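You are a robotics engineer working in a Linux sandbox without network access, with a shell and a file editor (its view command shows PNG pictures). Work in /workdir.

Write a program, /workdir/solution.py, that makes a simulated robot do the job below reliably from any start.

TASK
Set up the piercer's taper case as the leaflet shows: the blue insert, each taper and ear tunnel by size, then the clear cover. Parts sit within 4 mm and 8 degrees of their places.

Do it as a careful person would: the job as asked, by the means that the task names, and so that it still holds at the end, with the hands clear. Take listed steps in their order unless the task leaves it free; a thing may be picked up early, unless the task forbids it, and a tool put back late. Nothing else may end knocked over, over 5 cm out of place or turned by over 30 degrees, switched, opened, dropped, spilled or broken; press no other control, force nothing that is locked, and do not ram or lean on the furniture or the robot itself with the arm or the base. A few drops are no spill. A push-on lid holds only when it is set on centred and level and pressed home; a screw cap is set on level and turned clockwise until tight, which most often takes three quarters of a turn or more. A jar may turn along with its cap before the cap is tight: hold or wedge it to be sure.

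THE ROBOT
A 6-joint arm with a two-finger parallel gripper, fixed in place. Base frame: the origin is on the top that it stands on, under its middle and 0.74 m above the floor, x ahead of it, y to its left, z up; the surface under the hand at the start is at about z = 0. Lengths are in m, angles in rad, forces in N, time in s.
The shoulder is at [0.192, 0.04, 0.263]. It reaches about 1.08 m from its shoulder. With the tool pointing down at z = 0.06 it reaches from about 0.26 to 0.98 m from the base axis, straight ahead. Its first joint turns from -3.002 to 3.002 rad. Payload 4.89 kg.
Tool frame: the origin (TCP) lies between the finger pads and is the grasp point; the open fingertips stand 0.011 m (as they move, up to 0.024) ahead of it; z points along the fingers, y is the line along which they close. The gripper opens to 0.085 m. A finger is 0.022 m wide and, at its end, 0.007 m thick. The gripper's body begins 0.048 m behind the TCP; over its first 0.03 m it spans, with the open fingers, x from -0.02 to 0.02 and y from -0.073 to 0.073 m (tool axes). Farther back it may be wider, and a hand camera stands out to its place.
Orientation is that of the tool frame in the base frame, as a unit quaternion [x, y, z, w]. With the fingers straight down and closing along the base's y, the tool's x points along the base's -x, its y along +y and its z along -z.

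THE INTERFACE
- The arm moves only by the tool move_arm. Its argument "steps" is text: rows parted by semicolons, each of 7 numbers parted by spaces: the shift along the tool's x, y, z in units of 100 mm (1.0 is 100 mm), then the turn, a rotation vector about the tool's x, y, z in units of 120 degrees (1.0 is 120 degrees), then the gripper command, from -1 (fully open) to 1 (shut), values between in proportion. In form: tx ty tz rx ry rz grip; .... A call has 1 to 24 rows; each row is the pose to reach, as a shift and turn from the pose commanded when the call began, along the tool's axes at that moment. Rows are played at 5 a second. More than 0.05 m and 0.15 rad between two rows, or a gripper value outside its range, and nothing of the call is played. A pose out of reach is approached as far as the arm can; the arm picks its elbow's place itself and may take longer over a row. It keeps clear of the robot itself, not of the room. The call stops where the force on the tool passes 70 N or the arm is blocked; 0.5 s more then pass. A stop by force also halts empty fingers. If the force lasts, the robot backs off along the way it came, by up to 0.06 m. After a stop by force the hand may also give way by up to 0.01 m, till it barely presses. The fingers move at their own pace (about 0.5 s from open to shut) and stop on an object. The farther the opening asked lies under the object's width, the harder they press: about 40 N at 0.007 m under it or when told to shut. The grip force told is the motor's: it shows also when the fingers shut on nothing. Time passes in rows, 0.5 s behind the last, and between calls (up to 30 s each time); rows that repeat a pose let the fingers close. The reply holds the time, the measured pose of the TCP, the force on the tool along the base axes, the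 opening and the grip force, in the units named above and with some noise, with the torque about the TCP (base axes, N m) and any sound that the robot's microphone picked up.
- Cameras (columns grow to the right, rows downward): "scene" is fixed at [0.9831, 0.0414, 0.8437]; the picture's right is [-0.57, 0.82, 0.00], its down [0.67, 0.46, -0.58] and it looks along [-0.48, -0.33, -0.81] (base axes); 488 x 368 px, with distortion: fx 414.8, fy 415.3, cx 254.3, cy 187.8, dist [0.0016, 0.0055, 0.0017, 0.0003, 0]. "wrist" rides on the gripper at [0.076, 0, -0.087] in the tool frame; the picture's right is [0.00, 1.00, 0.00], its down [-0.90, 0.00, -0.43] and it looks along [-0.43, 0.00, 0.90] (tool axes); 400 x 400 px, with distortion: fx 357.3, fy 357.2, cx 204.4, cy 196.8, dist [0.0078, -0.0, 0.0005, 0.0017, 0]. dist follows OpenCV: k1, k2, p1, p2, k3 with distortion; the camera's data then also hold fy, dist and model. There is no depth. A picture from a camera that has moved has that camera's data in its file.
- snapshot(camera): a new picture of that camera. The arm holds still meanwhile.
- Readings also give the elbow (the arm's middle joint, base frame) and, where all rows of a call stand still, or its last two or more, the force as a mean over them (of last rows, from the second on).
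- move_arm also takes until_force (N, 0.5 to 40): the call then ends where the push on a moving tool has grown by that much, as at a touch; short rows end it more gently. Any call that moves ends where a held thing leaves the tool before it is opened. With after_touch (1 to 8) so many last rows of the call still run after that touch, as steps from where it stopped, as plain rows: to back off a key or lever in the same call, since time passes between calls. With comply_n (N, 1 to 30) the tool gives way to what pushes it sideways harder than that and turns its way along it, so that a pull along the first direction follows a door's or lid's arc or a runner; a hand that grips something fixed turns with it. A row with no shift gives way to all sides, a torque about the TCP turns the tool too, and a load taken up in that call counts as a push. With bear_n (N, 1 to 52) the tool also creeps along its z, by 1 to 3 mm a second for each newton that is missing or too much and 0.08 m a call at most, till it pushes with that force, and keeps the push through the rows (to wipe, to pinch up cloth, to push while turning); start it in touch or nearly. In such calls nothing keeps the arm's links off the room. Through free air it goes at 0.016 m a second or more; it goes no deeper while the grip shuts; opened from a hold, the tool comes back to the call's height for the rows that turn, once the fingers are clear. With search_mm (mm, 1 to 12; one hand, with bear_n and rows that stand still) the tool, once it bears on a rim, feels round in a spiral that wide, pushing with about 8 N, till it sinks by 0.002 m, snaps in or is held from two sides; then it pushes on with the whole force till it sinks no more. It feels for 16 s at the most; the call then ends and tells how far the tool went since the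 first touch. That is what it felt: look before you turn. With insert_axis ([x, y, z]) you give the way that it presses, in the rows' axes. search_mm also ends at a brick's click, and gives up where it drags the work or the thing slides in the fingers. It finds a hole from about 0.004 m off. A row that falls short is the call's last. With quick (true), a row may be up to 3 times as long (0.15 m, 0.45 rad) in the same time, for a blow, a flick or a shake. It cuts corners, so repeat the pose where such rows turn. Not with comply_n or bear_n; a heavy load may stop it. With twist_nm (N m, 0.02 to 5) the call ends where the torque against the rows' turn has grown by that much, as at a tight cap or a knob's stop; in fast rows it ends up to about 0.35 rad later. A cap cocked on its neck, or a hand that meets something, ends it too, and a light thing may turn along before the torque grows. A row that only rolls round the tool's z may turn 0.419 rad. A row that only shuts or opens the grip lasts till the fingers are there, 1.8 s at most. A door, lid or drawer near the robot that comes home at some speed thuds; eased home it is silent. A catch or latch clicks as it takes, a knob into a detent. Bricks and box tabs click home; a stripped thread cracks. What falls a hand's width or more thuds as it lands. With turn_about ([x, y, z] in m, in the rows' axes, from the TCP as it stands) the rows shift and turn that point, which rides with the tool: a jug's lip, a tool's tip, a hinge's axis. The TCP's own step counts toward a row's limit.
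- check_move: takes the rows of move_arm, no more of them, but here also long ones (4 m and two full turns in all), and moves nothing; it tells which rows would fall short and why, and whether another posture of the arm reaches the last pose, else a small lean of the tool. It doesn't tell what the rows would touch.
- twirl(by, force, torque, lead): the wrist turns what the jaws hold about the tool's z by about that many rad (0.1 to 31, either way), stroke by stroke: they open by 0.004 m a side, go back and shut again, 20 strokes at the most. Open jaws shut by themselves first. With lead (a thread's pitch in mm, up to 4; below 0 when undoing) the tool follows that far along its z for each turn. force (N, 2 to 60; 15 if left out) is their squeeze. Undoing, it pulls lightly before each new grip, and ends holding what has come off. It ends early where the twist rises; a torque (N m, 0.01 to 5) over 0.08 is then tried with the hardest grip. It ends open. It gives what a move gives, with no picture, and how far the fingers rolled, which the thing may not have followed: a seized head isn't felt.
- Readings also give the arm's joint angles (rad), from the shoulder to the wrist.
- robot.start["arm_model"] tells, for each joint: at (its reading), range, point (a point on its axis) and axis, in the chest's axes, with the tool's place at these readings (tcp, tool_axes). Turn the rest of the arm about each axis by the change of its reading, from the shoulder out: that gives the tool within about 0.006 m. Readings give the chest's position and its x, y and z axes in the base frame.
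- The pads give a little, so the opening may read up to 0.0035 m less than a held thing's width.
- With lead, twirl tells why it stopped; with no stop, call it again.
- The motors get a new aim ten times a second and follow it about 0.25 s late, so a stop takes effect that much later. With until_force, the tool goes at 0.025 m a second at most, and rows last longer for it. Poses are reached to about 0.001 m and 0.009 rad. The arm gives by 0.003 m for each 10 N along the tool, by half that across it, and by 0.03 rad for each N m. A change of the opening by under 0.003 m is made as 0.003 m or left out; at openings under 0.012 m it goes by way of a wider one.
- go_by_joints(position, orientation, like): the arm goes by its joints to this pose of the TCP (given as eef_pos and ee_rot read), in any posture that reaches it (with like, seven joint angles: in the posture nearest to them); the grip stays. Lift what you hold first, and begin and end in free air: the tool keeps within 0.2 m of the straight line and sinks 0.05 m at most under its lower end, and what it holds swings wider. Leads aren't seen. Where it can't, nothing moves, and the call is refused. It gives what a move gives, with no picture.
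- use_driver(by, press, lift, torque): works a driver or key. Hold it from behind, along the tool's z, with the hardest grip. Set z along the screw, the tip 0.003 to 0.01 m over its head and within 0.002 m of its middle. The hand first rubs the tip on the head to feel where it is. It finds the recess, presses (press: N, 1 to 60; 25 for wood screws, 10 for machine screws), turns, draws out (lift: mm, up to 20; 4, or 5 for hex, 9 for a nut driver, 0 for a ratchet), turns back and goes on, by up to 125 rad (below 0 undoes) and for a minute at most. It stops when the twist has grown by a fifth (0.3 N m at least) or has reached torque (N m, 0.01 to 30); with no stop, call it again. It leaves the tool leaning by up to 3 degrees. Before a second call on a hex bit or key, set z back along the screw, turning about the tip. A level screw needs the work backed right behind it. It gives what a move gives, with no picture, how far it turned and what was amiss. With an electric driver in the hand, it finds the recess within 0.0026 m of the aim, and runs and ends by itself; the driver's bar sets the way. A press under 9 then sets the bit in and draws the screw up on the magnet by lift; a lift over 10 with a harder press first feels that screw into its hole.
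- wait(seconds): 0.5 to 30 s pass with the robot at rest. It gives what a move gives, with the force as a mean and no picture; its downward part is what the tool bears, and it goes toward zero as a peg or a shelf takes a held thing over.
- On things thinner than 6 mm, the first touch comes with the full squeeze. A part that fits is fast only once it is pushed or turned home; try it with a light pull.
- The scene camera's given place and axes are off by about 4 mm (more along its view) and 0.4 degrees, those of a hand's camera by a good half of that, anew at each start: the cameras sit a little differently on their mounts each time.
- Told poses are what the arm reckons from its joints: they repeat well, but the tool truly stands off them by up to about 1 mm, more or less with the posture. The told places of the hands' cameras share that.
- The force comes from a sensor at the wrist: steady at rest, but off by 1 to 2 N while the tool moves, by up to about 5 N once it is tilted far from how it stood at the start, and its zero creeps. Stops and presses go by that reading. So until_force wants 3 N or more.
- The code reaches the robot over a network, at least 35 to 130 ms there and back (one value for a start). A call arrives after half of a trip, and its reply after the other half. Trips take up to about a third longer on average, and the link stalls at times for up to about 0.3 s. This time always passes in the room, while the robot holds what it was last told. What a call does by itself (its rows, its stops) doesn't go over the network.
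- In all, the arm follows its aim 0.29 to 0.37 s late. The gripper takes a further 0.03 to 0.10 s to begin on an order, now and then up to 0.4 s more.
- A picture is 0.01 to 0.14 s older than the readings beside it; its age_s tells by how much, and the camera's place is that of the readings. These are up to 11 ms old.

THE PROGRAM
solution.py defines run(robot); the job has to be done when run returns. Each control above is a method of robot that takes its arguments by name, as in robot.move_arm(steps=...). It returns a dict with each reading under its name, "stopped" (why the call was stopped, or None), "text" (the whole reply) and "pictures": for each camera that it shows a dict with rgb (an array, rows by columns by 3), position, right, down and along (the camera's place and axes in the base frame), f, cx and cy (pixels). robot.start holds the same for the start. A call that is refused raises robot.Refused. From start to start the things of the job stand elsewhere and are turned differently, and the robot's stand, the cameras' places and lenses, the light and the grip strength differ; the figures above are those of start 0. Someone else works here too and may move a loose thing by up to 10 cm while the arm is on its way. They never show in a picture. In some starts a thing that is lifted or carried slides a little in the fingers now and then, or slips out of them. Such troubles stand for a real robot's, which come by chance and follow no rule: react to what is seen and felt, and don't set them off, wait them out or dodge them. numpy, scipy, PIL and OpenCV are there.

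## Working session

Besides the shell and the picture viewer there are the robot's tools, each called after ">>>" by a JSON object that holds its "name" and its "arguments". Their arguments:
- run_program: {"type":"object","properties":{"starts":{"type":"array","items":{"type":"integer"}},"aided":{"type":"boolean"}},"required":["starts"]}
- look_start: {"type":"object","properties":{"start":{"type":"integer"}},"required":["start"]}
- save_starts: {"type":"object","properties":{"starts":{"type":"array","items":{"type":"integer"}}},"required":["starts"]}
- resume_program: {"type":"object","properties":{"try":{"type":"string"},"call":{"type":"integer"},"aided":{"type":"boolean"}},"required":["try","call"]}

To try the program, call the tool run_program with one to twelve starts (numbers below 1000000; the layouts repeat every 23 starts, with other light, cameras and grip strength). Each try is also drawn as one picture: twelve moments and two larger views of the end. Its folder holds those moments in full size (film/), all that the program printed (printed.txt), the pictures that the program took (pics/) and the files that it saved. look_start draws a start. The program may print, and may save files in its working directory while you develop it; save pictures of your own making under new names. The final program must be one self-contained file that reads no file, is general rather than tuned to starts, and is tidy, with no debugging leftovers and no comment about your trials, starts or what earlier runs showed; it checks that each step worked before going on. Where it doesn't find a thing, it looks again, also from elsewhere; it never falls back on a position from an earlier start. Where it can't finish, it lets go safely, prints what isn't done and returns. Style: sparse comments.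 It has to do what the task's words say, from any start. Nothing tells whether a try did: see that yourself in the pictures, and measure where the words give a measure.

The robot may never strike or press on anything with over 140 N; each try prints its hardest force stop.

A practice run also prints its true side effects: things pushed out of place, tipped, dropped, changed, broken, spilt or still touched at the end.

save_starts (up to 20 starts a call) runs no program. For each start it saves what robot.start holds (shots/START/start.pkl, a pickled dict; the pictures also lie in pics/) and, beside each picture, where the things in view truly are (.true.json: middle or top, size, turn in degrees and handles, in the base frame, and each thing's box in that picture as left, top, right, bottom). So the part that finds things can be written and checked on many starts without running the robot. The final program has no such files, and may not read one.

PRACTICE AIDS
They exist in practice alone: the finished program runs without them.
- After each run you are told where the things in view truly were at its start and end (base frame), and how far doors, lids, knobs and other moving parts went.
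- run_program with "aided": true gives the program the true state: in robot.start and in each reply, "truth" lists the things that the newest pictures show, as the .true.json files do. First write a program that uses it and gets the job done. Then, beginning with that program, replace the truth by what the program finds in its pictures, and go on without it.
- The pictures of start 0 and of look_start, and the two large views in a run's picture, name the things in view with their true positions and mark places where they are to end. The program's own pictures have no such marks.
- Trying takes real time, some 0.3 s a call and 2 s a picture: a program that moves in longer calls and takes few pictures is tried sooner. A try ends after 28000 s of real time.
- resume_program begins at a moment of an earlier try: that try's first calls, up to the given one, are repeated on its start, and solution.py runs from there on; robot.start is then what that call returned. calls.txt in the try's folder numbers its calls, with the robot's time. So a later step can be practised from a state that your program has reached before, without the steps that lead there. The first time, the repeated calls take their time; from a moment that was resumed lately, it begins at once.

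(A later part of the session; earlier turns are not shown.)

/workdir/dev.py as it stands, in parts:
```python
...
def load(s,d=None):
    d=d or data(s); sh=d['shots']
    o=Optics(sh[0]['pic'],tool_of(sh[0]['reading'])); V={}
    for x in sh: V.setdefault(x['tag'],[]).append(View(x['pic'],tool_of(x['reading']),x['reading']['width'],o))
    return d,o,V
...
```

```bash
cd /workdir && cat src/h_job.py
```

```text
# ---------------------------------------------------------------- the job

ATTEMPTS = 16
NUDGES = np.array([[0, 0], [0, 0], [1.2, 0], [-1.2, 0], [0, 0.8], [0, -0.8], [2.4, 0], [-2.4, 0]]) * MM


class Thing:
    """A part belongs at home in the frame of its guide."""

    def __init__(self, name, shape, guide=None, home=None):
        self.name, self.shape, self.guide = name, shape, guide
        self.home = guide and Frame(np.array(home, float), np.eye(3))
        self.frame, self.placed, self.attempts = None, False, 0

    @property
    def goal(self):
        return self.guide.frame @ self.home

    @property
    def hull(self):
        return self.frame(self.shape.hull)

    @property
    def centre(self):
        return self.frame(self.shape.hull.mean(0))

    def covers(self, place, margin):
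        return np.all(np.abs(self.frame.inv()(np.r_[place[:2], 0])[:2]) < self.shape.high[:2] + margin)

    def at_home(self, frame):
        own = self.goal.inv() @ frame
        if isinstance(self.shape, Cover) and own.R[0, 0] < 0:
            own = own @ standing([0, 0], 0, np.pi)
        if self.shape.round:
            return np.abs(own.p).max() < 3 * MM and tilt(own) < 0.13
        foot = self.shape.hull[:8:2]
        return np.abs(own(foot) - foot).max() < 3 * MM


class Job:
    def __init__(self, robot):
        self.robot, self.arm = robot, Arm(robot)
        self.optics = Optics(robot.start["pictures"]["wrist"], self.arm.tool)
        self.leaflet = Thing("leaflet", Leaflet())
        self.board = Thing("board", Block((160, 104, 6), WARM, 1.8))
        self.rack = Thing("rack", Rack())
        self.case = Thing("case", Case())
        self.insert = Thing("insert", Insert(), self.case, [0, INSERT_ROW, FLOOR])
        self.cover = Thing("cover", Cover(), self.case, [0, 0, FLOOR])
        self.tapers = [Thing(f"{10 + 2 * i} mm taper", Taper(i), self.insert, [x, 0, 0]) for i, x in enumerate(COLUMNS)]
        self.tunnels = [Thing(f"{10 + 2 * i} mm ear tunnel", Tunnel(i), self.case, [x, PEG_ROW, FLOOR])
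                        for i, x in enumerate(COLUMNS)]
        self.steps = [[self.insert], self.tapers, self.tunnels, [self.cover]]
        self.parts = sum(self.steps, [])
        self.things = [self.leaflet, self.board, self.rack, self.case, *self.parts]
        self.load = self.held = self.spots = None
        self.chosen, self.shunned = [], []

    # ------------------------------------------------------------ getting about

    def known(self, but=None):
        return [thing for thing in self.things if thing.frame is not None and thing not in (but, self.load)]

    def room(self, opening, but=None, load=False):
        skins, ceiling = [thing.frame(thing.shape.skin) for thing in self.known(but)], 0.29
        if self.leaflet.frame is not None:
            wall = grid(np.arange(0, 1.3, 0.03), [self.leaflet.hull[:, 1].min()], np.arange(0, 0.8, 0.03))
            skins, ceiling = [*skins, wall], 0.128
        return Room(self.arm.kinematics, skins, ceiling, opening, load and self.load and self.load.shape, self.held)

    def choose(self, room, options, least, ample):
        """Poses like those of failed attempts cost more, so that the next attempt differs."""
        def penalty(pose):
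            return sum(np.linalg.norm(pose.p - bad.p) < 0.01 and abs(wrap(pose.yaw - bad.yaw)) < 0.4
                       for bad in self.shunned)

        pose = room.choose(((cost + penalty(pose), pose) for cost, pose in options), least, ample)
        self.chosen += [pose] if pose else []
        return pose

    def lift(self):
        top = self.room(self.arm.width, load=True).lifted(self.arm.pose)
        if top.p[2] > self.arm.tool.p[2] + 5 * MM:
            self.arm.move(top)

    def travel(self, goal, opening=FULL_OPENING):
        """Goes over everything to a pose; an empty hand takes the opening on the way."""
        widest = self.arm.width if self.load else max(opening, self.arm.width)
        if not self.load and opening != self.arm.opening:
            self.lift()
            self.arm.opening = opening
        self.arm.move(*self.room(widest, load=True).route(self.arm.pose, goal))

    # ------------------------------------------------------------ looking

    def look(self):
        return View(self.robot.snapshot(camera="wrist")["pictures"]["wrist"], self.arm.tool, self.arm.width, self.optics)

    def look_from(self, options):
        """A view from the best of the poses, as a list that is empty where none can be reached."""
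        room = self.room(self.arm.width if self.load else FULL_OPENING, load=True)
        options = [(cost, pose) for cost, pose in options if pose.p[2] > room.lifted(pose).p[2] - 0.02]
        pose = self.choose(room, options, 0.015, 0.03)
        if pose is None:
            return []
        self.travel(pose)
        view = self.look()
        return [view.without([self.arm.tool(self.held(self.load.shape.hull))]) if self.load else view]

    def survey(self, yaw=-np.pi / 2):
        xs = np.linspace(0.2, 0.95, 6)
        places = [(x, -0.36, 0) for x in xs] + [(x, -0.12, 0) for x in xs[:0:-1]]
        return [view for place in places for view in self.look_from(viewpoints(place, 0.41, 0.3, yaw))]

    def inspect(self, thing, frame):
        """Close views of a place from two opposite sides and from above."""
        target, yaw = frame(thing.shape.hull.mean(0)), self.arm.pose.yaw
        if not thing.shape.round or self.case.covers(target, 0):
            axis = self.case.frame.R[:, 1] if thing.shape.round else frame.R[:, int(thing is not self.cover)]
            yaw += wrap(2 * (heading(axis) - yaw)) / 2
        turn = -np.pi / 2 * np.sign(wrap(yaw - slack_yaw(target)))
        return [view for k, slant in enumerate((0.55, 0.16, 0.55))
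                for view in self.look_from(viewpoints(target, thing.shape.viewing_height, slant, yaw + k * turn))]

    def bare(self, views, thing, more=()):
        """The views without the things that would hide or mimic this one."""
        others = [other for other in self.known(thing) if other.shape.round or other in more
                  or (other, thing) == (self.insert, self.case)]
        return [view.without([other.hull for other in others]) for view in views]

    # ------------------------------------------------------------ finding

    def floors(self, thing, place):
        """The heights on which a thing may rest at a place."""
        if thing.shape.round:
            under = [self.board, self.rack, self.case, self.insert, self.cover]
        else:
            under = [self.case] if thing.guide else []
        under = [other for other in under if other.frame is not None and other.covers(place, 0.012)]
        floors = [FLOOR if other is self.case else other.frame(other.shape.high)[2] for other in under]
        return floors if any(other.covers(place, -0.015) for other in under) else [0.0, *floors]

    def settle(self, thing, frame, views, reach):
        """The best fit near a frame."""
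        shape, place = thing.shape, frame(thing.shape.hull.mean(0))
        floors = self.floors(thing, place)
        if shape.round:
            return settle_round(shape, frame(shape.middle * UP), views, floors, reach, tilt(frame) > 1)
        flips = (0, np.pi) if thing is self.insert and not thing.placed else (0,)
        seeds = [standing(place, floor, heading(frame.R[:, 0]) + flip) for floor in floors for flip in flips]
        fit = best_of(settle_block(shape, seed, views, reach, (-1.5, 0, 1.5)) for seed in seeds)
        if thing.guide and not thing.placed and len(views) > 1:
            free = refine(shape, fit.frame, facing(views, shape, fit.frame), [3] * 6, reaches=(4, 4, 3, 2, 1.5, 1.5))
            rise = (free.frame(shape.hull) - fit.frame(shape.hull))[:, 2].max()
            return free if rise > 3 * MM and free.quality > fit.quality else fit
        return fit

    def search(self, thing, views, wary=True):
        """Fits of a thing anywhere in the views, the likeliest first."""
        shape = thing.shape
        mimics = [self.leaflet] + [self.insert, self.case] * (wary and thing not in (self.case, self.insert))
        mimics += [self.board] * (thing is self.rack) + [self.rack] * (wary and thing is self.tunnels[-1])
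        views = [view.without([corners(*STAND)]) for view in self.bare(views, thing, mimics)]
        if not shape.round:
            fits = [self.settle(thing, seed, views, 6 * MM) for seed in block_seeds(shape, views, 3)]
            yield from sorted(fits, key=lambda fit: -fit.quality)
            return
        before_wall = (CHART_PLACES - self.leaflet.frame.p[:2]) @ self.leaflet.frame.R[:2, 1] < 0
        area = before_wall & (np.linalg.norm(CHART_PLACES, axis=2) < 1.12)
        fits = []
        for lying in (False, True):
            reach = (20 if lying and isinstance(shape, Taper) else 6) * MM
            fits += [settle_round(shape, place, views, self.floors(thing, place), reach, lying)
                     for place in round_seeds(shape, views, lying, area)]
            fits.sort(key=lambda fit: -fit.quality)
            while fits and fits[0].quality > shape.plain * (0.5 if lying else 1):
                best = fits[0]
                yield best
                fits = [fit for fit in fits if fit.frame and np.linalg.norm(fit.frame.p - best.frame.p) > 0.015]

    def guesses(self, thing, seen):
        """Where a thing may be: where it was, then close by, then anywhere."""
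        if thing.frame is not None:
            centre = thing.centre * [1, 1, 0]
            yield thing.frame
            seen = seen + [view for yaw in (0, 2.1, 4.2) for view in
                           self.look_from(viewpoints(centre, 0.36, 0.35, slack_yaw(centre) - 2.1 + yaw))]
        for wary, yaw in ((True, None), (True, -np.pi / 2), (False, 0.0)):
            seen = seen if yaw is None else self.survey(yaw)
            for fit in islice(self.search(thing, seen, wary), 4):
                if fit.quality > 0.5 * thing.shape.plain:
                    yield fit.frame

    def locate(self, thing, seen=()):
        best, plain = best_of([]), thing.shape.plain
        for guess in self.guesses(thing, list(seen)):
            fit = self.settle(thing, guess, self.bare(self.inspect(thing, guess), thing), 9 * MM)
            best = best_of([best, fit])
            if best.quality > plain:
                break
        if best.quality < 0.65 * plain:
            raise Lost(f"the {thing.name} was not found")
        self.update(thing, best.frame)

    def update(self, thing, frame):
        """Notes a thing's frame; the case and what is in it go together."""
        group = [other for other in self.known() if other.placed or other is self.case]
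        if thing in (self.case, self.insert) and thing in group:
            change = frame @ thing.frame.inv()
            for other in group:
                other.frame = change @ other.frame
        thing.frame = frame

    def take_stock(self):
        for yaw in (-np.pi / 2, 0.0, -np.pi / 4):
            views = self.survey(yaw)
            for thing in (self.leaflet, self.case):
                thing.frame = next(self.search(thing, views)).frame
            if self.calibrate():
                break
        else:
            raise Trouble("the case was not found")
        rounds = sorted(self.tapers + self.tunnels, key=lambda thing: (thing.shape.steel, thing in self.tapers))
        for thing in (self.leaflet, self.insert, self.board, self.rack, self.cover, *rounds):
            fit = next(self.search(thing, views), best_of([]))
            thing.frame = fit.frame if fit.quality > 0.5 * thing.shape.plain else None
        for thing in self.parts:
            if thing.frame is None or thing is self.tapers[-1]:
                self.locate(thing, views)
        if self.rack.frame is not None:
            self.rack.shape.add_cups(self.rack.frame.inv()([taper.frame.p for taper in self.tapers]))
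        outline = cv2.convexHull(np.float32([thing.centre[:2] for thing in self.parts]))
        self.spots = np.array([spot for spot in grid(np.arange(0.3, 0.9, 0.02), np.arange(-0.4, 0.2, 0.02))
                               if cv2.pointPolygonTest(outline, spot, True) > -0.03])

    def calibrate(self):
        place, views = self.case.frame.p, []
        for turn, z in ((-2.4, 0.15), (-0.8, 0.15), (0.8, 0.15), (2.4, 0.15), (2.4, 0.125)):
            views += self.look_from((abs(off), Pose(place + z * UP, slack_yaw(place) + turn + off, 0))
                                    for off in (0, -0.3, 0.3))
        mount = self.optics.mount
        fit = calibrate(self.case.shape, self.case.frame, views) if len(views) > 2 else best_of([])
        if fit.quality > 0.45:
            self.case.frame = fit.frame
            return True
        self.optics.mount, self.case.frame = mount, None
        return False

    # ------------------------------------------------------------ handling

    def track(self, thing, views, reach, spread):
        """Corrects a thing's frame; tells whether it is still about there."""
        views = self.bare(views, thing)
        turns = np.radians([0, -1.5, 1.5] if reach > 5 * MM else [0])
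        rough = best_of(slide(thing.shape, thing.frame.moved(0, turn * UP), views, reach, MM) for turn in turns)
        fit = refine(thing.shape, rough.frame, views, spread, reaches=(3, 2, 1.5, 1.5))
        if fit.quality > thing.shape.faint:
            self.update(thing, fit.frame)
        return fit.quality > thing.shape.faint

    def plan_grasp(self, part):
        """The thing's width between the jaws, their opening, and the pose."""
        shape = part.shape

        def wrist_cost(pose):
            if shape.round:
                return 0.05 * abs(unwound(pose).yaw - self.arm.pose.yaw)
            return 0.3 * abs(winding(setting(shape, pose.frame.inv() @ part.frame, part.goal, pose.yaw)))

        ways = [(width, [(cost + wrist_cost(pose), pose) for cost, pose in options])
                for width, options in grips(shape, part.frame)]
        for margin, least in np.array([[11, 0], [5, -0.5], [5, -3]]) * MM:
            for width, options in ways[part.attempts % len(ways) if self.shunned else 0:] + ways:
                grasp = self.choose(self.room(width + margin, but=part), options, least, 0.008)
                if grasp:
                    return width, width + margin, grasp
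        raise Trouble(f"there is no room for the fingers at the {part.name}")

    def pick(self, part):
        shape, before = part.shape, part.frame
        width, opening, grasp = self.plan_grasp(part)
        above = grasp.shifted((part.hull[:, 2].max() - grasp.p[2] + 0.045) * UP)
        self.travel(self.room(opening).lifted(grasp), opening)
        self.arm.move(above)
        if not self.track(part, [self.look()], 3 * MM, LEVEL * (1.5, 1.5, 0, 0, 0, 0 if shape.round else 0.5)):
            raise Trouble(f"the {part.name} is no longer where it was")
        grasp = grasp.shifted(part.frame(shape.middle * UP) - before(shape.middle * UP))
        grasp = grasp._replace(yaw=grasp.yaw + (0 if shape.round else rotvec(part.frame.R @ before.R.T)[2]))
        self.arm.move(grasp._replace(p=np.r_[grasp.p[:2], above.p[2] - 0.015]))
        if self.arm.feel(grasp, 5, 0.004) and self.arm.tool.p[2] > grasp.p[2] + 2 * MM:
            raise Trouble(f"something is in the way at the {part.name}")
        self.arm.set_opening(0.0)
        self.load, self.held = part, gripped(shape, self.arm.tool.inv() @ part.frame)
        if not 0.4 * width < self.arm.width < width + 2.5 * MM:
            self.release()
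            raise Trouble(f"the {part.name} was not gripped")
        self.lift()

    @property
    def gripping(self):
        return self.load is not None and self.arm.width > 4 * MM

    def release(self):
        """Opens the fingers and rises; a load that has slipped out is taken to be under them."""
        part, frame = self.load, self.arm.tool @ self.held
        part.frame = frame if self.gripping else standing(frame.p, 0, heading(frame.R[:, 0]))
        self.load = None
        self.arm.set_opening(max(self.arm.width, 0.008) + 0.006)
        self.lift()

    def check_hold(self, view):
        """Corrects how the load sits in the fingers, in which it may have slid."""
        if not self.gripping:
            raise Trouble(f"the {self.load.name} slipped out")
        shape, tool = self.load.shape, self.arm.tool
        frame, spread = tool @ self.held, (1, 0.3, 0.2, 0, 1 if shape.round else 0.1, 0 if shape.round else 0.3)
        slid = best_of(slide(shape, frame.moved(dz * MM * UP), [view]) for dz in np.r_[-10:-1.4:0.5, 1.5:6:0.5])
        same, other = (refine(shape, seed, [view], spread, tool.R, reaches=(3, 2, 1.5, 1.5)) for seed in (frame, slid.frame))
        self.held = tool.inv() @ (other if other.quality > same.quality + 0.02 else same).frame

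    def sight(self, part, reach, spread):
        """Looks at the load and its seat together; tells whether the seat is still about there."""
        view = self.look()
        self.check_hold(view)
        if part is not self.cover:
            view = view.without([self.arm.tool(self.held(part.shape.hull))])
        return self.track(part.guide, [view], reach, spread)

    def seat(self, yaw, height=0.0):
        return setting(self.load.shape, self.held, self.load.goal, yaw).shifted(height * UP)

    def bring(self, part):
        """Carries a part to above its seat, and gives the yaw to set it in with."""
        shape = part.shape
        for _ in range(3):
            liked = heading(part.goal.R[:, 0]) + (np.pi / 2 if isinstance(shape, Tunnel) else np.pi)
            poses = [self.seat(liked + turn) for turn in np.arange(0, 2 * np.pi, np.pi / 36 if shape.round else np.pi)]
            options = [(abs(wrap(pose.yaw - liked) if shape.round else winding(pose)), pose) for pose in poses]
            pose = self.choose(self.room(shape.width + 0.006), options, -2 * MM, 0.008)
            if pose is None:
                raise Trouble(f"there is no room for the fingers at the place of the {part.name}")
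            self.travel(self.room(shape.width, load=True).lifted(pose))
            if self.sight(part, 8 * MM, 2 * LEVEL):
                return pose.yaw
            self.locate(self.insert if self.insert.placed else self.case)
        raise Trouble("the case keeps moving")

    def tuck(self, seat):
        """Dips a block in by one corner, slides that corner home and levels the block."""
        shape, block = self.load.shape, seat.frame @ self.held
        corner = block(shape.high * [1, 1, 0])

        def tool(outward, height, across, along):
            turn = rot(block.R @ [-across / shape.size[1], along / shape.size[0], 0])
            shift = block.R @ [outward, outward, shape.depth + height]
            return Frame(corner + shift + turn @ (seat.p - corner), turn @ seat.frame.R)

        stages = np.array([[0, 6, 0, 0], [-2, 5, 6.5, 12], [-2, -3.5, 6.5, 12], [1, -3.5, 6.5, 12],
                           [1, -3.5, 0, 12], [0.5, -3.5, 0, 0]]) * MM
        for first, last in zip(stages, stages[1:]):
            rows = [tool(*stage) for stage in np.linspace(first, last, 5)[[1, 2, 3, 4, 4]]]
            self.arm.play(rows, until_force=10)

    def lower(self, seat):
        """Sets the load in; tells whether it went home."""
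        shape = self.load.shape
        if shape.round:
            self.arm.move(seat.shifted((shape.depth + 0.003) * UP))
        else:
            self.tuck(seat)
        self.arm.feel(seat, 4)
        if self.arm.tool.p[2] - seat.p[2] > 0.6 * shape.depth:
            return False
        return shape.round or self.arm.press(shape.push) - seat.p[2] < 0.25 * shape.depth

    def place(self, part):
        yaw = self.bring(part)
        for height, nudge in [(0.035, None)] + [(0.006, nudge) for nudge in NUDGES]:
            self.arm.move(self.seat(yaw, part.shape.depth + height))
            if not self.sight(part, 2 * MM, LEVEL * (1, 1, 0, 0, 0, 0.3)):
                raise Trouble("the case is no longer where it was")
            if nudge is not None and self.lower(self.seat(yaw).shifted(spin(yaw)[:, :2] @ nudge)):
                self.release()
                return
        raise Trouble(f"the {part.name} does not go in")

    def set_down(self):
        """Empties the hand; a load is put on a free spot."""
        self.lift()
        if self.gripping:
            shape = self.load.shape
            room = self.room(shape.width + 0.012, load=True)
            gaps = room.tree.query(np.c_[self.spots, np.zeros(len(self.spots))])[0]
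            costs = 20 * np.maximum(0, shape.hull[:, 0].max() + 0.07 - gaps)
            costs += np.linalg.norm(self.spots - self.arm.tool.p[:2], axis=1) + 3 * np.abs(np.hypot(*self.spots.T) - 0.6)
            spots = [(costs[i], self.spots[i]) for i in np.argsort(costs)[:40:3]]
            pose = self.choose(room, set_downs(shape, self.held, spots), 0.0, 0.02)
            if pose is None:
                raise Trouble(f"there is no room to put the {self.load.name} down")
            self.travel(room.lifted(pose))
            self.arm.move(pose.shifted(0.02 * UP))
            self.arm.feel(pose.shifted(-2 * MM * UP), 4)
        if self.load:
            self.release()

    def seated(self, part, views):
        """Tells whether the views show a part in its place."""
        self.track(part.guide, views, 3 * MM, 2 * LEVEL)
        views = facing(self.bare(views, part), part.shape, part.goal)
        if part.shape.round:
            fit = refine(part.shape, part.goal, views, (1, 1, 0.5, 3, 3, 3), reaches=(3, 2, 1.5))
        else:
            fit = self.settle(part, part.goal, views, 3 * MM)
        part.placed = fit.quality > part.shape.faint and part.at_home(fit.frame)
        if part.placed:
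            part.frame = fit.frame
        return part.placed

    def confirm(self, part):
        return self.seated(part, self.inspect(part, part.goal))

    def install(self, part):
        """One attempt; a part that does not stand upright is only stood up by it."""
        if part.at_home(part.frame) and self.confirm(part):
            return
        self.locate(part)
        askew = tilt(part.frame) > 0.2
        self.pick(part)
        if askew:
            self.set_down()
            return
        self.place(part)
        if not self.confirm(part):
            raise Trouble(f"the {part.name} does not stay in its place")

    def review(self):
        """Looks the filled case over; tells whether all parts are in their places."""
        self.locate(self.insert)
        yaw = heading(self.case.frame.R[:, 1])
        views = [view for x in (-0.07, 0, 0.07)
                 for view in self.look_from(viewpoints(self.case.frame([x, 0, 0]), 0.24, 0.4, yaw))]
        return all([self.seated(part, views) or self.confirm(part) for part in self.parts[1:-1]])

    def work(self):
        self.take_stock()
        while not self.cover.placed:
            wanting = next(step for step in self.steps if not all(part.placed for part in step))
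            part = min(wanting, key=lambda part: (part.placed, part.attempts // 4))
            if part.attempts >= ATTEMPTS:
                raise Trouble(f"the {part.name} could not be put in")
            part.attempts += 1
            self.chosen = []
            try:
                self.set_down()
                if part is not self.cover or self.review():
                    self.install(part)
                self.shunned = []
            except Trouble as trouble:
                print(f"Trying again, as {trouble}.")
                part.attempts += 4 * isinstance(trouble, Lost)
                self.shunned += self.chosen

    def withdraw(self):
        """Leaves the hand empty and clear of everything."""
        try:
            self.set_down()
        except Trouble:
            if self.load:
                self.arm.feel(self.arm.pose.shifted(-self.arm.tool.p[2] * UP), 4)
                self.release()
        self.arm.move(self.arm.pose.raised(0.2))


def run(robot):
    job = Job(robot)
    try:
        try:
            job.work()
        finally:
            job.withdraw()
    except Trouble as trouble:
        print(f"Stopped, as {trouble}.")
    wanting = [part.name for part in job.parts if not part.placed]
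    print("Not in place: " + ", ".join(wanting) if wanting else "The case is set up.")
```

```bash
cd /workdir && cat src/z_dev.py && cat dev.py && cat t7.py && cat mkresume.py && ls runs/015_start2
```

```text
# ======== dev logging
import pickle as _pk, time as _time, functools as _ft, traceback as _tb
_LOG = open('log.txt', 'w')
np.set_printoptions(precision=1, suppress=True, linewidth=200)
_S = dict(calls=0, truth={}, job=None, depth=0, shots=[])
def log(*a):
    print(f"[{_S['calls']}]" + ' ' * _S['depth'], *a, file=_LOG, flush=True)
def _key(t):
    n = t['name']; w = round(t['size'][0] * 1000)
    return {'taper': f'{w-2} mm taper', 'ear tunnel': f'{w-4} mm ear tunnel', 'taper case': 'case', 'taper insert': 'insert', 'case cover': 'cover', 'drip board': 'board', 'drying rack': 'rack'}.get(n, n)
def _note(r):
    for t in r.get('truth', []) or []:
        k = _key(t); old = _S['truth'].get(k)
        if old and k != 'twine reel' and np.linalg.norm(np.subtract(old['centre'], t['centre'])) > 0.0025 and not (_S['job'] and _S['job'].load and _S['job'].load.name == k):
            log('TRUTH', k, 'moved', old['centre'], '->', t['centre'], 'tilt', t['tilt'])
        _S['truth'][k] = t
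class _Robot:
    def __init__(s, r): s.r = r; s.start = r.start; s.Refused = r.Refused; _note(r.start)
    def __getattr__(s, n):
        def f(**k):
            _S['calls'] += 1; r = getattr(s.r, n)(**k); _note(r)
            if n == 'snapshot':
                j = _S['job']
                _S['shots'].append(dict(call=_S['calls'], pic=r['pictures'][k['camera']], tool=tuple(j.arm.tool), width=j.arm.width, mount=tuple(j.optics.mount), truth=dict(_S['truth']), stack=[x.name for x in _tb.extract_stack()][-8:-1],
                    placed=[t.name for t in j.things if t.placed], opening=j.arm.opening, spots=j.spots, load=j.load and j.load.name, held=j.load and tuple(j.held), frames={t.name: tuple(t.frame) for t in j.things if t.frame is not None}))
            elif r.get('stopped') and 'as much as was asked' in r['stopped']: pass
            elif r.get('stopped') or 'out of reach' in r['text'] or not r['text'].startswith('time'):
                log('STOP', r.get('stopped'), '|', r['text'].split('time:')[0][:200].replace('\n', ' '), 'F', r.get('contact_force'), 'T', r.get('wrist_torque'))
            if 'sound' in r['text'] or 'heard' in r['text']: log('SOUND', [l for l in r['text'].split('\n') if 'sound' in l or 'heard' in l])
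            return r
        return f
def _fr(thing, f):
    if f is None: return 'None'
    sh = thing.shape; top = sh.length if sh.round else sh.hull[:, 2].max(); c = f(top / 2 * UP)
    s = f"({c[0]*1e3:.1f},{c[1]*1e3:.1f},{c[2]*1e3:.1f}) " + (f"tilt {np.degrees(tilt(f)):.0f}" if sh.round else f"yaw {np.degrees(heading(f.R[:,0])):.1f} tilt {np.degrees(tilt(f)):.1f}")
    t = _S['truth'].get(thing.name)
    if t: s += f" err {(c - t['centre'])*1e3} true " + (f"tilt {t['tilt']}" if sh.round else f"yaw {t['yaw']} tilt {t['tilt']}")
    return s
def _po(p): return f"({p.p[0]*1e3:.1f},{p.p[1]*1e3:.1f},{p.p[2]*1e3:.1f}) yaw {np.degrees(p.yaw):.0f} lean {np.degrees(p.lean):.0f}"
def _wrap(cls, name, after=None, enter=False):
    if not hasattr(cls, name): return
    old = getattr(cls, name)
    def new(self, *a, **k):
        if enter: log(name, *[x.name for x in a if isinstance(x, Thing)], f"t={_S['job'].arm.reading['time']} cpu={_time.process_time():.0f}"); _S['depth'] += 1
        try: r = old(self, *a, **k)
        except Trouble as e:
            if not getattr(e, 'told', 0): e.told = 1; log('TROUBLE in', name, ':', e)
            raise
        finally:
            if enter: _S['depth'] -= 1
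        if after: after(self, r, *a, **k)
        return r
    setattr(cls, name, new)
for _n in ('install', 'take_stock', 'review', 'pick', 'place', 'survey'): _wrap(Job, _n, None, True)
_wrap(Job, 'set_down')
_wrap(Job, 'locate', lambda j, r, t, *a: log('located', t.name, _fr(t, t.frame)))
_wrap(Job, 'settle', lambda j, r, t, *a: t.guide and log(' settle', t.name, f'q {r.quality:.2f}', _fr(t, r.frame)))
_wrap(Job, 'calibrate', lambda j, r: log('calibrated', r, j.optics.mount.p * 1e3, _fr(j.case, j.case.frame)))
_wrap(Job, 'tuck', lambda j, r, s: log('tucked', j.arm.reading['contact_force'], j.arm.reading['wrist_torque']))
_wrap(Job, 'release', lambda j, r: log('released'))
_wrap(Job, 'seated', lambda j, r, t, *a: log('seated', t.name, r, f"q {_S['fit'].quality:.2f}", _fr(t, t.frame), 'off', (t.goal.inv() @ t.frame).p * 1e3))
_wrap(Job, 'choose', lambda j, r, room, o, least, ample: least < 0.01 and (log('chose', _po(r), f'gap {room.hand_gap(r)*1e3:.1f}') if r else log('chose nothing')))
_wrap(Arm, 'press', lambda a, r, f: log('press', f, f'{(r - _S["job"].seat(a.pose.yaw).p[2])*1e3:.1f}', a.reading['contact_force']))
_wrap(Arm, 'feel', lambda a, r, pose, *x, **k: log('feel', r, 'off', (a.tool.p - pose.p) * 1e3, 'mrad', rotvec(pose.frame.R.T @ a.tool.R) * 1e3, 'F', a.reading['contact_force'], 'T', a.reading['wrist_torque']))
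_wrap(Arm, 'set_opening', lambda a, r, o: log(f'opening {o*1e3:.1f} -> {a.width*1e3:.1f}', a.reading['grasp_force']))
_refine = refine
def refine(*a, **k):
    _S['fit'] = _refine(*a, **k); return _S['fit']
def _held(j): return f"{j.held.p*1e3} lean {np.degrees(upright_lean(j.load.shape, j.held)):.1f}"
_wrap(Job, 'track', lambda j, r, t, *a: log('track', t.name, r, f"q {_S['fit'].quality:.2f}", _fr(t, t.frame)))
_wrap(Job, 'check_hold', lambda j, r, *a: log('hold', f"q {_S['fit'].quality:.2f}", _held(j), f'w {j.arm.width*1e3:.1f}', _fr(j.load, j.arm.tool @ j.held)))
_search = Job.search
def _s(self, thing, *a, **k):
    for fit in _search(self, thing, *a, **k):
        log('search', thing.name, f'q {fit.quality:.2f}', _fr(thing, fit.frame), f'cpu={_time.process_time():.0f}'); yield fit
Job.search = _s
_init = Job.__init__
def _i(self, robot): _S['job'] = self; _init(self, robot)
Job.__init__ = _i
_run = run
def run(robot):
    try: (_resumed if '_resumed' in globals() else _run)(_Robot(robot))
    except BaseException:
        log(_tb.format_exc()); raise
    finally:
        log('end', _S['job'].arm.reading['time'], f'cpu={_time.process_time():.0f}'); _pk.dump(_S['shots'], open('shots.pkl', 'wb'))
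import pickle,glob,sys,time,numpy as np,cv2
from mont import mont
from ds import data
import os
for f in ('a_head','b_arm','c_view','d_shape','e_fit','f_find','g_plan','h_job'):
    if os.path.exists(f'/workdir/src/{f}.py'): exec(compile(open(f'/workdir/src/{f}.py').read(),f'/workdir/src/{f}.py','exec'))
np.set_printoptions(precision=2,suppress=True,linewidth=200)
S=(46,47,50,51,55,58,61,62,64,66)
def tool_of(r): return Frame(np.array(r['eef_pos']),Rotation.from_quat(r['ee_rot']).as_matrix())
def load(s,d=None):
    d=d or data(s); sh=d['shots']
    o=Optics(sh[0]['pic'],tool_of(sh[0]['reading'])); V={}
    for x in sh: V.setdefault(x['tag'],[]).append(View(x['pic'],tool_of(x['reading']),x['reading']['width'],o))
    return d,o,V
def gray(a,lo,hi): return cv2.cvtColor(np.clip((a-lo)/(hi-lo)*255,0,255).astype(np.uint8),cv2.COLOR_GRAY2RGB)
def level(x,y,z,yaw): return Frame(np.array([x,y,z],float),spin(yaw))
def tframe(t,shape):
    c=np.array(t['centre']); yaw=np.radians(t['yaw'])
    if not shape.round: return level(c[0],c[1],max(0,c[2]-t['size'][2]/2) if c[2]-t['size'][2]/2>.002 else 0,yaw)
    R=spin(yaw)@rot([0,np.radians(t['tilt']),0]); return Frame(c-R[:,2]*shape.length/2,R)
def overlay(view,items,centre=None,half=None,out=400):
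    if centre is None: c=np.array([199.5,199.5]); half=200
    else: c=view.project(centre)
    k=out/(2*half); M=np.array([[k,0,out/2-k*c[0]],[0,k,out/2-k*c[1]]])
    im=cv2.warpAffine(view.rgb,M,(out,out),flags=cv2.INTER_CUBIC)
    for shape,frame in items:
        tr=Trace(shape,frame,view)
        for p,kd,sh in zip(tr.pixels,tr.kinds,tr.shown):
            q=M@np.r_[p,1]
            if sh: cv2.circle(im,tuple(int(v*16) for v in q),18,[(255,255,0),(0,255,0),(255,0,0),(0,255,255),(255,0,255)][kd],-1,cv2.LINE_AA,4)
    return im
def ortho(view,frame,z,w,h,res):
    u=(np.arange(int(w/res))+.5)*res-w/2; v=h/2-(np.arange(int(h/res))+.5)*res
    U,Vv=np.meshgrid(u,v); uv=view.project(frame(np.stack([U,Vv,0*U+z],-1)))
    return cv2.remap(view.rgb/(view.optics.cast*view.level).astype(np.float32),uv.astype(np.float32),None,cv2.INTER_CUBIC),view.shows(uv)
def calibrated(s,fresh=False):
    d,o,V=load(s); C=Case(); f=tframe(d['truth']['taper case'],C); v=V['taper case']
    if os.path.exists(f'cache/{s}.pkl') and not fresh:
        m,f,q=pickle.load(open(f'cache/{s}.pkl','rb')); o.mount=Frame(*m); f=Frame(*f)
    else:
        f,q=calibrate(C,f,v); pickle.dump((tuple(o.mount),tuple(f),q),open(f'cache/{s}.pkl','wb'))
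    return d,o,V,f,q
def rundir(tag): return sorted(glob.glob(f'/workdir/runs/*{tag}'))[-1]
def shots(tag):
    S=pickle.load(open(rundir(tag)+'/shots.pkl','rb'))
    o=Optics(S[0]['pic'],Frame(*S[0]['tool'])); o.mount=Frame(*S[-1]['mount'])
    for x in S:
        x['view']=View(x['pic'],Frame(*x['tool']),x['width'],o); x['frames']={k:Frame(*f) for k,f in x['frames'].items()}
    return S
class _R: pass
def job_at(S,k=-1):
    r=_R(); r.start=pickle.load(open('/workdir/shots/0/start.pkl','rb')); j=Job(r); j.optics=S[0]['view'].optics
    for t in j.things: t.frame=S[k]['frames'].get(t.name)
    return j
def key(t):
    n = t['name']; w = round(t['size'][0] * 1000)
    return {'taper': f'{w-2} mm taper', 'ear tunnel': f'{w-4} mm ear tunnel', 'taper case': 'case', 'taper insert': 'insert', 'case cover': 'cover', 'drip board': 'board', 'drying rack': 'rack'}.get(n, n)
from dev import *
X=shots(sys.argv[1]); calls=list(map(int,sys.argv[2:]))
ims=[cv2.resize(x['view'].rgb,None,fx=1.5,fy=1.5,interpolation=cv2.INTER_CUBIC) for x in X if x['call'] in calls]
mont(ims,3,'m.png')
# usage: mkresume.py runtag snapshotcall bodyfile ; resume at call snapshotcall-1 (a move)
import sys,pickle,glob,base64,subprocess,numpy as np
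tag,call,body=sys.argv[1],int(sys.argv[2]),open(sys.argv[3]).read()
from dev import shots,rundir
X=shots(tag); x=[x for x in X if x['call']==call][0]
st=pickle.load(open('/workdir/shots/0/start.pkl','rb'))
L=lambda f:[np.asarray(a).tolist() for a in f]
x0=[y for y in X if y.get('spots') is not None]; x0=(x0 or X)[0]; feet=L([x0['frames']['rack'].inv()(x0['frames'][f'{10+2*i} mm taper'].p) for i in range(6)]) if 'rack' in x0['frames'] else []
state=dict(feet=feet,frames={k:L(f) for k,f in x['frames'].items()},mount=L(x['mount']),casts=L(X[0]['view'].optics.casts[:12]),load=x['load'],held=x['held'] and L(x['held']),
  placed=x.get('placed',[]),opening=x.get('opening',x['width']-.008 if x['load'] else x['width']),spots=L(x['spots']) if x.get('spots') is not None else None,model=st['arm_model'],pic={k:np.asarray(st['pictures']['wrist'][k]).tolist() for k in ('position','right','down','along')})
subprocess.run(['./build.sh'])
open('solution.py','a').write(f'''
_STATE = {state!r}
def _resumed(robot):
    F = lambda f: Frame(*map(np.array, f)); s = _STATE
    robot.start = dict(robot.start, arm_model=s['model'], pictures=dict(wrist=s['pic'])); _S['calls'] = {call-1}
    j = Job(robot); j.optics.mount = F(s['mount']); j.optics.casts = s['casts']; j.arm.opening = s['opening']; j.spots = np.array(s['spots'])
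    for t in j.things:
        t.frame = F(s['frames'][t.name]) if t.name in s['frames'] else None; t.placed = t.name in s['placed']
        if t.name == s['load']: j.load, j.held = t, F(s['held'])
    T = {{t.name: t for t in j.things}}; a = j.arm
    if j.rack.frame is not None: j.rack.shape.add_cups(np.array(s['feet']))
    j.take_stock = lambda: None
''' + ''.join('    '+l+'\n' for l in body.split('\n')))
print('resume',rundir(tag).split('/')[-1],'at',call-1)
calls.txt
film
film.png
log.txt
pics
printed.txt
shots.pkl
solution.py
```

```bash
cd /workdir && grep -n -i "reach\|Trying" runs/015_start2/log.txt | cut -c1-420 | head -12; echo; grep -n -i "reach\|Trying" runs/015_start6/log.txt | cut -c1-420 | head -12
```

```text
252:[345]  TROUBLE in locate : out of reach
255:[346]  TROUBLE in locate : out of reach
258:[347]  TROUBLE in locate : out of reach
261:[348]  TROUBLE in locate : out of reach
306:[409]  TROUBLE in locate : out of reach
309:[410]  TROUBLE in locate : out of reach
312:[411]  TROUBLE in locate : out of reach
315:[412]  TROUBLE in locate : out of reach
318:[413]  TROUBLE in locate : out of reach
324:[416]  TROUBLE in locate : out of reach
333:[419]  TROUBLE in locate : out of reach
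342:[422]  TROUBLE in locate : out of reach

266:[372]  TROUBLE in locate : out of reach
269:[373]  TROUBLE in locate : out of reach
272:[374]  TROUBLE in locate : out of reach
275:[375]  TROUBLE in locate : out of reach
353:[487]  TROUBLE in locate : out of reach
356:[488]  TROUBLE in locate : out of reach
```

```bash
cd /workdir && sed -n 238,262p runs/015_start2/log.txt | cut -c1-400; echo ....; sed -n 296,326p runs/015_start2/log.txt | cut -c1-400; grep -n "^ *34[2-7]\b" runs/015_start2/calls.txt | cut -c1-1500
```

```text
[327]   chose (711.7,-175.3,29.5) yaw -115 lean -0 gap 1.2
[329]   hold q 0.24 [-0.3  0.  25.5] lean -0.6 w 17.6 (711.7,-175.5,135.8) tilt 0 err [-0.3 -0.5 -0.2] true tilt 0
[329]   track case True q 0.75 (689.9,-199.5,7.0) yaw -179.6 tilt 0.0 err [-0.1 -0.5 -0. ] true yaw -180.0 tilt 0
[331]   hold q 0.35 [-0.3  0.1 25.5] lean -0.7 w 17.6 (710.7,-175.7,57.1) tilt 1 err [-0.3 -0.7  0.1] true tilt 0
[331]   track case True q 0.77 (689.8,-199.5,7.0) yaw -179.6 tilt 0.0 err [-0.2 -0.5 -0. ] true yaw -180.0 tilt 0
[333]   hold q 0.25 [-0.3  0.2 25.5] lean -0.8 w 17.6 (712.1,-175.5,28.3) tilt 0 err [ 0.1 -0.5  0.3] true tilt 0
[333]   track case True q 0.78 (689.8,-199.6,7.0) yaw -179.6 tilt 0.0 err [-0.2 -0.6 -0. ] true yaw -180.0 tilt 0
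[335]   feel False off [-0.   0.6 -0.1] mrad [-3.2 -1.3  7.8] F [-0.5, 0.3, 0.2] T [-0.09, -0.06, 0.0]
[336]   opening 23.6 -> 23.2 0.0
[337]   released
[343]  track case True q 0.77 (690.0,-199.4,7.0) yaw -179.5 tilt 0.0 err [ 0.  -0.4 -0. ] true yaw -180.0 tilt 0
[343]  seated 14 mm ear tunnel True q 0.60 (711.9,-174.7,12.0) tilt 2 err [ 0.9 -0.7 -0. ] true tilt 0 off [-0.3 -0.2  0. ]
[343] install 16 mm ear tunnel t=568.6 cpu=54
[345]  STOP None |  F [0.6, 0.5, 0.1] T [-0.06, 0.09, -0.02]
[345]  TROUBLE in locate : out of reach
[345] install 16 mm ear tunnel t=579.3 cpu=54
[346]  STOP None |  F [0.4, 0.6, 0.4] T [-0.07, 0.04, -0.01]
[346]  TROUBLE in locate : out of reach
[346] install 16 mm ear tunnel t=580.5 cpu=55
[347]  STOP None |  F [0.3, 0.6, 0.4] T [-0.07, 0.04, -0.02]
[347]  TROUBLE in locate : out of reach
[347] install 16 mm ear tunnel t=581.8 cpu=55
[348]  STOP None |  F [0.6, 0.6, 0.4] T [-0.08, 0.09, -0.01]
[348]  TROUBLE in locate : out of reach
[348] install 18 mm ear tunnel t=583.2 cpu=55
....
[395]   track case True q 0.77 (690.1,-199.3,7.0) yaw -179.7 tilt 0.0 err [ 0.1 -0.3 -0. ] true yaw -180.0 tilt 0
[397]   hold q 0.32 [-0.1  0.2 25.1] lean 0.2 w 22.4 (603.9,-176.2,27.7) tilt 0 err [ 0.9 -0.2  0.7] true tilt 0
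[397]   track case True q 0.76 (690.0,-199.0,7.0) yaw -179.7 tilt 0.0 err [ 0. -0. -0.] true yaw -180.0 tilt 0
[399]   feel False off [0.4 0.  0.6] mrad [-0.9  1.7  0.3] F [-1.1, 0.9, 3.5] T [-0.08, -0.01, -0.01]
[400]   opening 28.4 -> 28.3 0.1
[401]   released
[407]  track case True q 0.81 (689.8,-199.1,7.0) yaw -179.6 tilt 0.0 err [-0.2 -0.1 -0. ] true yaw -180.0 tilt 0
[407]  seated 20 mm ear tunnel True q 0.44 (604.3,-175.6,12.0) tilt 1 err [ 0.3 -0.6  0. ] true tilt 0 off [-0.8 -0.1  0. ]
[407] install 16 mm ear tunnel t=675.3 cpu=59
[409]  STOP None |  F [0.1, 0.2, -0.1] T [-0.03, 0.0, -0.01]
[409]  TROUBLE in locate : out of reach
[409] install 16 mm ear tunnel t=685.6 cpu=59
[410]  STOP None |  F [0.4, 0.1, -0.3] T [-0.02, 0.05, 0.0]
[410]  TROUBLE in locate : out of reach
[410] install 16 mm ear tunnel t=686.9 cpu=59
[411]  STOP None |  F [0.7, 0.5, -0.3] T [-0.07, 0.1, -0.01]
[411]  TROUBLE in locate : out of reach
[411] install 16 mm ear tunnel t=688.1 cpu=59
[412]  STOP None |  F [0.7, 0.6, -0.3] T [-0.08, 0.09, -0.01]
[412]  TROUBLE in locate : out of reach
[412] install 16 mm ear tunnel t=689.3 cpu=59
[413]  STOP None |  F [0.6, 0.1, -0.3] T [-0.02, 0.07, -0.01]
[413]  TROUBLE in locate : out of reach
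[413] install 16 mm ear tunnel t=690.5 cpu=59
[415]  TRUTH capsule cup moved [0.005, -0.275, 0.014] -> [0.005, -0.19, 0.014] tilt 0
[416]  TRUTH capsule cup moved [0.005, -0.19, 0.014] -> [0.005, -0.275, 0.014] tilt 0
[416]  TRUTH capsule cup moved [0.005, -0.275, 0.014] -> [-0.08, -0.275, 0.014] tilt 0
[416]  STOP None |  F [0.2, 0.8, 0.1] T [-0.12, 0.0, 0.0]
[416]  TROUBLE in locate : out of reach
[416] install 16 mm ear tunnel t=694.2 cpu=60
[417]  TRUTH capsule cup moved [-0.08, -0.275, 0.014] -> [0.005, -0.275, 0.014] tilt 0
342:342 568.6 s move_arm
343:343 568.7 s snapshot
344:344 574.4 s move_arm
345:345 579.3 s move_arm
346:346 580.5 s move_arm
347:347 581.8 s move_arm
```

```bash
cd /workdir && sed -n 258,285p runs/015_start6/log.txt | cut -c1-400; echo; sed -n 345,365p runs/015_start6/log.txt | cut -c1-400; sed -n 370,374p runs/015_start6/calls.txt | cut -c1-600
```

```text
[357]   track case True q 0.79 (598.0,-157.4,7.0) yaw 179.9 tilt 0.0 err [-0.   0.6 -0. ] true yaw -180.0 tilt 0
[359]   feel False off [0.1 0.  0.2] mrad [-8.5 -2.  -1.7] F [0.4, 0.1, 1.0] T [-0.01, 0.07, 0.02]
[360]   opening 20.7 -> 21.1 0.1
[361]   released
[367]  track case True q 0.80 (598.3,-156.9,7.0) yaw 179.9 tilt 0.0 err [ 0.3  1.1 -0. ] true yaw -180.0 tilt 0
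[367]  seated 12 mm ear tunnel True q 0.74 (654.8,-132.7,12.1) tilt 2 err [0.8 0.3 0.1] true tilt 0 off [-0.7 -0.3  0.1]
[367] install 14 mm ear tunnel t=616.7 cpu=59
[372]  STOP None |  F [0.4, 0.0, 0.0] T [0.02, 0.05, -0.01]
[372]  TROUBLE in locate : out of reach
[372] install 14 mm ear tunnel t=628.1 cpu=59
[373]  STOP None |  F [0.4, 0.4, 0.4] T [-0.04, 0.05, 0.0]
[373]  TROUBLE in locate : out of reach
[373] install 14 mm ear tunnel t=629.3 cpu=60
[374]  STOP None |  F [0.6, 0.4, 0.7] T [-0.06, 0.07, 0.0]
[374]  TROUBLE in locate : out of reach
[374] install 14 mm ear tunnel t=630.4 cpu=60
[375]  STOP None |  F [0.5, 0.7, 0.4] T [-0.09, 0.06, 0.0]
[375]  TROUBLE in locate : out of reach
[375] install 16 mm ear tunnel t=631.6 cpu=60
[382]   settle 16 mm ear tunnel q 0.80 (299.9,-184.1,14.0) tilt 0 err [ 0.9 -0.1  0. ] true tilt 0
[382]  located 16 mm ear tunnel (299.9,-184.1,14.0) tilt 0 err [ 0.9 -0.1  0. ] true tilt 0
[382]  pick 16 mm ear tunnel t=644.3 cpu=60
[382]   chose (299.9,-185.2,32.2) yaw 90 lean 5 gap 8.8
[385]   track 16 mm ear tunnel True q 0.72 (299.6,-184.2,14.0) tilt 0 err [ 0.6 -0.2  0. ] true tilt 0
[387]   feel False off [ 0.2 -0.1 -0.4] mrad [7.2 1.  3.9] F [0.4, 0.7, 0.7] T [-0.1, 0.06, 0.03]
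[388]   opening 0.0 -> 19.6 33.2
[389]  place 16 mm ear tunnel t=654.4 cpu=61
[389]   chose (585.3,-131.6,29.9) yaw -90 lean 5 gap 5.7

[472]   track case True q 0.64 (598.4,-157.8,7.0) yaw 179.8 tilt 0.0 err [ 0.4  0.2 -0. ] true yaw -180.0 tilt 0
[474]   feel False off [ 0.1 -0.4  0.4] mrad [-0.4 -4.   4.9] F [0.3, 0.2, 0.7] T [-0.01, 0.05, 0.01]
[475]   opening 29.1 -> 28.8 0.0
[476]   released
[482]  track case True q 0.82 (598.3,-157.3,7.0) yaw 179.9 tilt 0.0 err [ 0.3  0.7 -0. ] true yaw -180.0 tilt 0
[482]  seated 20 mm ear tunnel True q 0.44 (512.6,-133.8,12.3) tilt 1 err [0.6 0.2 0.3] true tilt 0 off [-0.1  0.5  0.3]
[482] install 14 mm ear tunnel t=800.9 cpu=69
[487]  STOP None |  F [0.8, 0.2, 0.2] T [-0.01, 0.11, -0.01]
[487]  TROUBLE in locate : out of reach
[487] install 14 mm ear tunnel t=811.7 cpu=69
[488]  STOP None |  F [0.9, -0.2, 0.4] T [0.05, 0.13, 0.0]
[488]  TROUBLE in locate : out of reach
[488] install 14 mm ear tunnel t=812.9 cpu=69
[494]   settle 14 mm ear tunnel q 0.70 (192.9,-170.9,8.0) tilt 0 err [-0.1  0.1  0. ] true tilt 0
[494]  located 14 mm ear tunnel (192.9,-170.9,8.0) tilt 0 err [-0.1  0.1  0. ] true tilt 0
[494]  pick 14 mm ear tunnel t=822.5 cpu=70
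[494]   chose (196.0,-174.1,27.7) yaw -225 lean 20 gap 9.7
[497]   track 14 mm ear tunnel True q 0.57 (192.6,-171.0,8.0) tilt 0 err [-0.4 -0.   0. ] true tilt 0
[499]   feel False off [-0.  -0.3 -0. ] mrad [-4.1 -1.8 -1. ] F [0.9, 1.5, 1.4] T [-0.26, 0.1, 0.1]
[500]   opening 0.0 -> 16.7 33.0
[501]  place 14 mm ear tunnel t=832.5 cpu=70
370 625.1 s move_arm
371 625.1 s snapshot
372 628.1 s move_arm
373 629.3 s move_arm
374 630.4 s move_arm
```

```bash
cd /workdir && cp solution.py /tmp/sol_dev.py && cat > solution.py <<'EOF'
def run(robot):
    s = robot.start
    print(s['text'])
    print({k: v for k, v in s.items() if k not in ('pictures', 'text', 'truth')})
EOF
sed -n 1,3p runs/015_start2/calls.txt; python3 - <<'EOF'
import pickle
st=pickle.load(open('/workdir/shots/0/start.pkl','rb'))
for k,v in st['arm_model'].items(): print(k,v)
EOF
```

```text
1 1.2 s move_arm
2 4.9 s move_arm
3 5.0 s snapshot
at [-1.27985, 0.27768, 0.0, 1.74498, 2.02161, 1.57097, -1.2795]
range [[-2.96706, 2.96706], [-1.65806, 1.95477], [0.0, 0.0], [0.03491, 2.86234], [-1.15192, 4.76475], [-2.96706, 2.96706], [-3.05433, 3.05433]]
point [[0.06, 0.0, 0.0], [0.1922, 0.0396, 0.0], [0.1922, 0.0396, 0.0], [0.1001, -0.1096, 0.4087], [0.2013, -0.4474, 0.2376], [0.323, -0.411, 0.2376], [0.3516, -0.5067, 0.1374]]
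axis [[0.0, 0.0, 1.0], [0.958, 0.2869, 0.0], [0.0, 0.0, 0.0], [0.958, 0.2869, 0.0], [-0.958, -0.2869, 0.0], [-0.2869, 0.958, 0.0011], [-0.0004, 0.001, -1.0]]
slides [False, False, False, False, False, False, False]
tcp [0.3516, -0.5066, -0.0046]
tool_axes [[-1.0, 0.0002, 0.0004], [0.0002, 1.0, 0.001], [-0.0004, 0.001, -1.0]]
```

>>> {"name": "resume_program", "arguments": {"try": "015_start2", "call": 345}}

```text
start 2: the program ran to its end; ended at 579 s after 0 calls; force stops 0; side effects: none; picture: runs/016_start2/film.png
truly, at the start (base frame, m): taper case middle [0.692, -0.198, 0.007], turned -180.0 degrees; taper insert middle [0.721, -0.336, 0.008], turned 177.0 degrees; taper middle [0.935, -0.232, 0.041], turned -144.0 degrees; ear tunnel middle [0.439, -0.244, 0.014], turned 179.0 degrees; taper middle [0.925, -0.312, 0.042], turned -144.0 degrees; taper middle [1.015, -0.245, 0.044], turned -144.0 degrees; ear tunnel middle [0.435, -0.035, 0.008], turned 42.0 degrees; taper middle [0.98, -0.199, 0.045], turned -144.0 degrees; taper middle [0.97, -0.279, 0.047], turned -144.0 degrees; ear tunnel middle [0.493, -0.245, 0.014], turned 179.0 degrees; taper middle [0.896, -0.02, 0.042], turned -28.0 degrees; ear tunnel middle [0.575, -0.016, 0.008], turned 169.0 degrees; case cover middle [0.383, -0.376, 0.058], turned 160.0 degrees; drip board middle [0.439, -0.217, 0.003], turned 179.0 degrees
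truly, at the end (base frame, m): taper case middle [0.69, -0.199, 0.007], turned -180.0 degrees; taper insert middle [0.69, -0.22, 0.012], turned -180.0 degrees; taper middle [0.778, -0.22, 0.039], turned -53.0 degrees; ear tunnel middle [0.777, -0.175, 0.012], turned 179.0 degrees; taper middle [0.746, -0.22, 0.04], turned 7.0 degrees; ear tunnel middle [0.745, -0.174, 0.012], turned 154.0 degrees; taper middle [0.712, -0.22, 0.042], turned -83.0 degrees; ear tunnel middle [0.711, -0.174, 0.012], turned 18.0 degrees; taper middle [0.678, -0.221, 0.043], turned -100.0 degrees; ear tunnel middle [0.378, -0.216, 0.014], turned -53.0 degrees; taper middle [0.641, -0.221, 0.045], turned -128.0 degrees; ear tunnel middle [0.493, -0.245, 0.014], turned 179.0 degrees; taper middle [0.604, -0.221, 0.046], turned 61.0 degrees; ear tunnel middle [0.575, -0.016, 0.008], turned 169.0 degrees; case cover middle [0.383, -0.376, 0.058], turned 160.0 degrees; flower prize middle [-0.001, -0.351, 0.008], turned 145.0 degrees
time: 579.3
eef_pos: [0.0912, -0.3338, 0.1428]
ee_rot: [0.908, -0.419, -0.002, 0.003]
contact_force: [0.6, 0.5, 0.1]
wrist_torque: [-0.06, 0.09, -0.02]
width: 0.0848
grasp_force: 0.1
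joint angles: [-1.887, -0.105, 0.0, 2.552, 2.452, 1.574, 2.122]
elbow: [0.0801, 0.0401, 0.6858]
out of reach, approached as far as the arm can: row 21 (row 21: the arm would meet the robot's body; short by 0.018 m and 0.157 rad)
joints allow a turn about the tool's z of: [0.873, -5.061]
chest position: [-0.0, 0.0002, 0.2629]
chest axes: [[1.0, 0.0, 0.0], [0.0, 1.0, 0.0], [0.0, 0.0, 1.0]]
{'stopped': None, 'time': 579.3, 'eef_pos': [0.0912, -0.3338, 0.1428], 'ee_rot': [0.908, -0.419, -0.002, 0.003], 'contact_force': [0.6, 0.5, 0.1], 'wrist_torque': [-0.06, 0.09, -0.02], 'width': 0.0848, 'grasp_force': 0.1, 'joint angles': [-1.887, -0.105, 0.0, 2.552, 2.452, 1.574, 2.122], 'elbow': [0.0801, 0.0401, 0.6858], 'out of reach, approached as far as the arm can': "row 21 (row 21: the arm would meet the robot's body; short by 0.018 m and 0.157 rad)", "joints allow a turn about the tool's z of": [0.873, -5.061], 'chest position': [-0.0, 0.0002, 0.2629], 'chest axes': [[1.0, 0.0, 0.0], [0.0, 1.0, 0.0], [0.0, 0.0, 1.0]], 'arm_model': {'at': [-0.38572, 0.17331, 0.0, 1.83364, 2.00748, 1.57132, -0.38676], 'range': [[-2.96706, 2.96706], [-1.65806, 1.95477], [0.0, 0.0], [0.03491, 2.86234], [-1.15192, 4.76475], [-2.96706, 2.96706], [-3.05433, 3.05433]], 'point': [[0.06, 0.0, 0.0], [0.1119, 0.1279, 0.0], [0.1119, 0.1279, 0.0], [0.1305, -0.0211, 0.4187], [0.4597, -0.1548, 0.2531], [0.5075, -0.0371, 0.2531], [0.6002, -0.0748, 0.1531]], 'axis': [[0.0, 0.0, 1.0], [0.3763, 0.9265, 0.0], [0.0, 0.0, 0.0], [0.3763, 0.9265, 0.0], [-0.3763, -0.9265, 0.0], [-0.9265, 0.3763, -0.0005], [0.0003, -0.0007, -1.0]], 'slides': [False, False, False, False, False, False, False], 'tcp': [0.6002, -0.0749, 0.0111], 'tool_axes': [[-1.0, -0.001, -0.0003], [-0.001, 1.0, -0.0007], [0.0003, -0.0007, -1.0]]}}
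```

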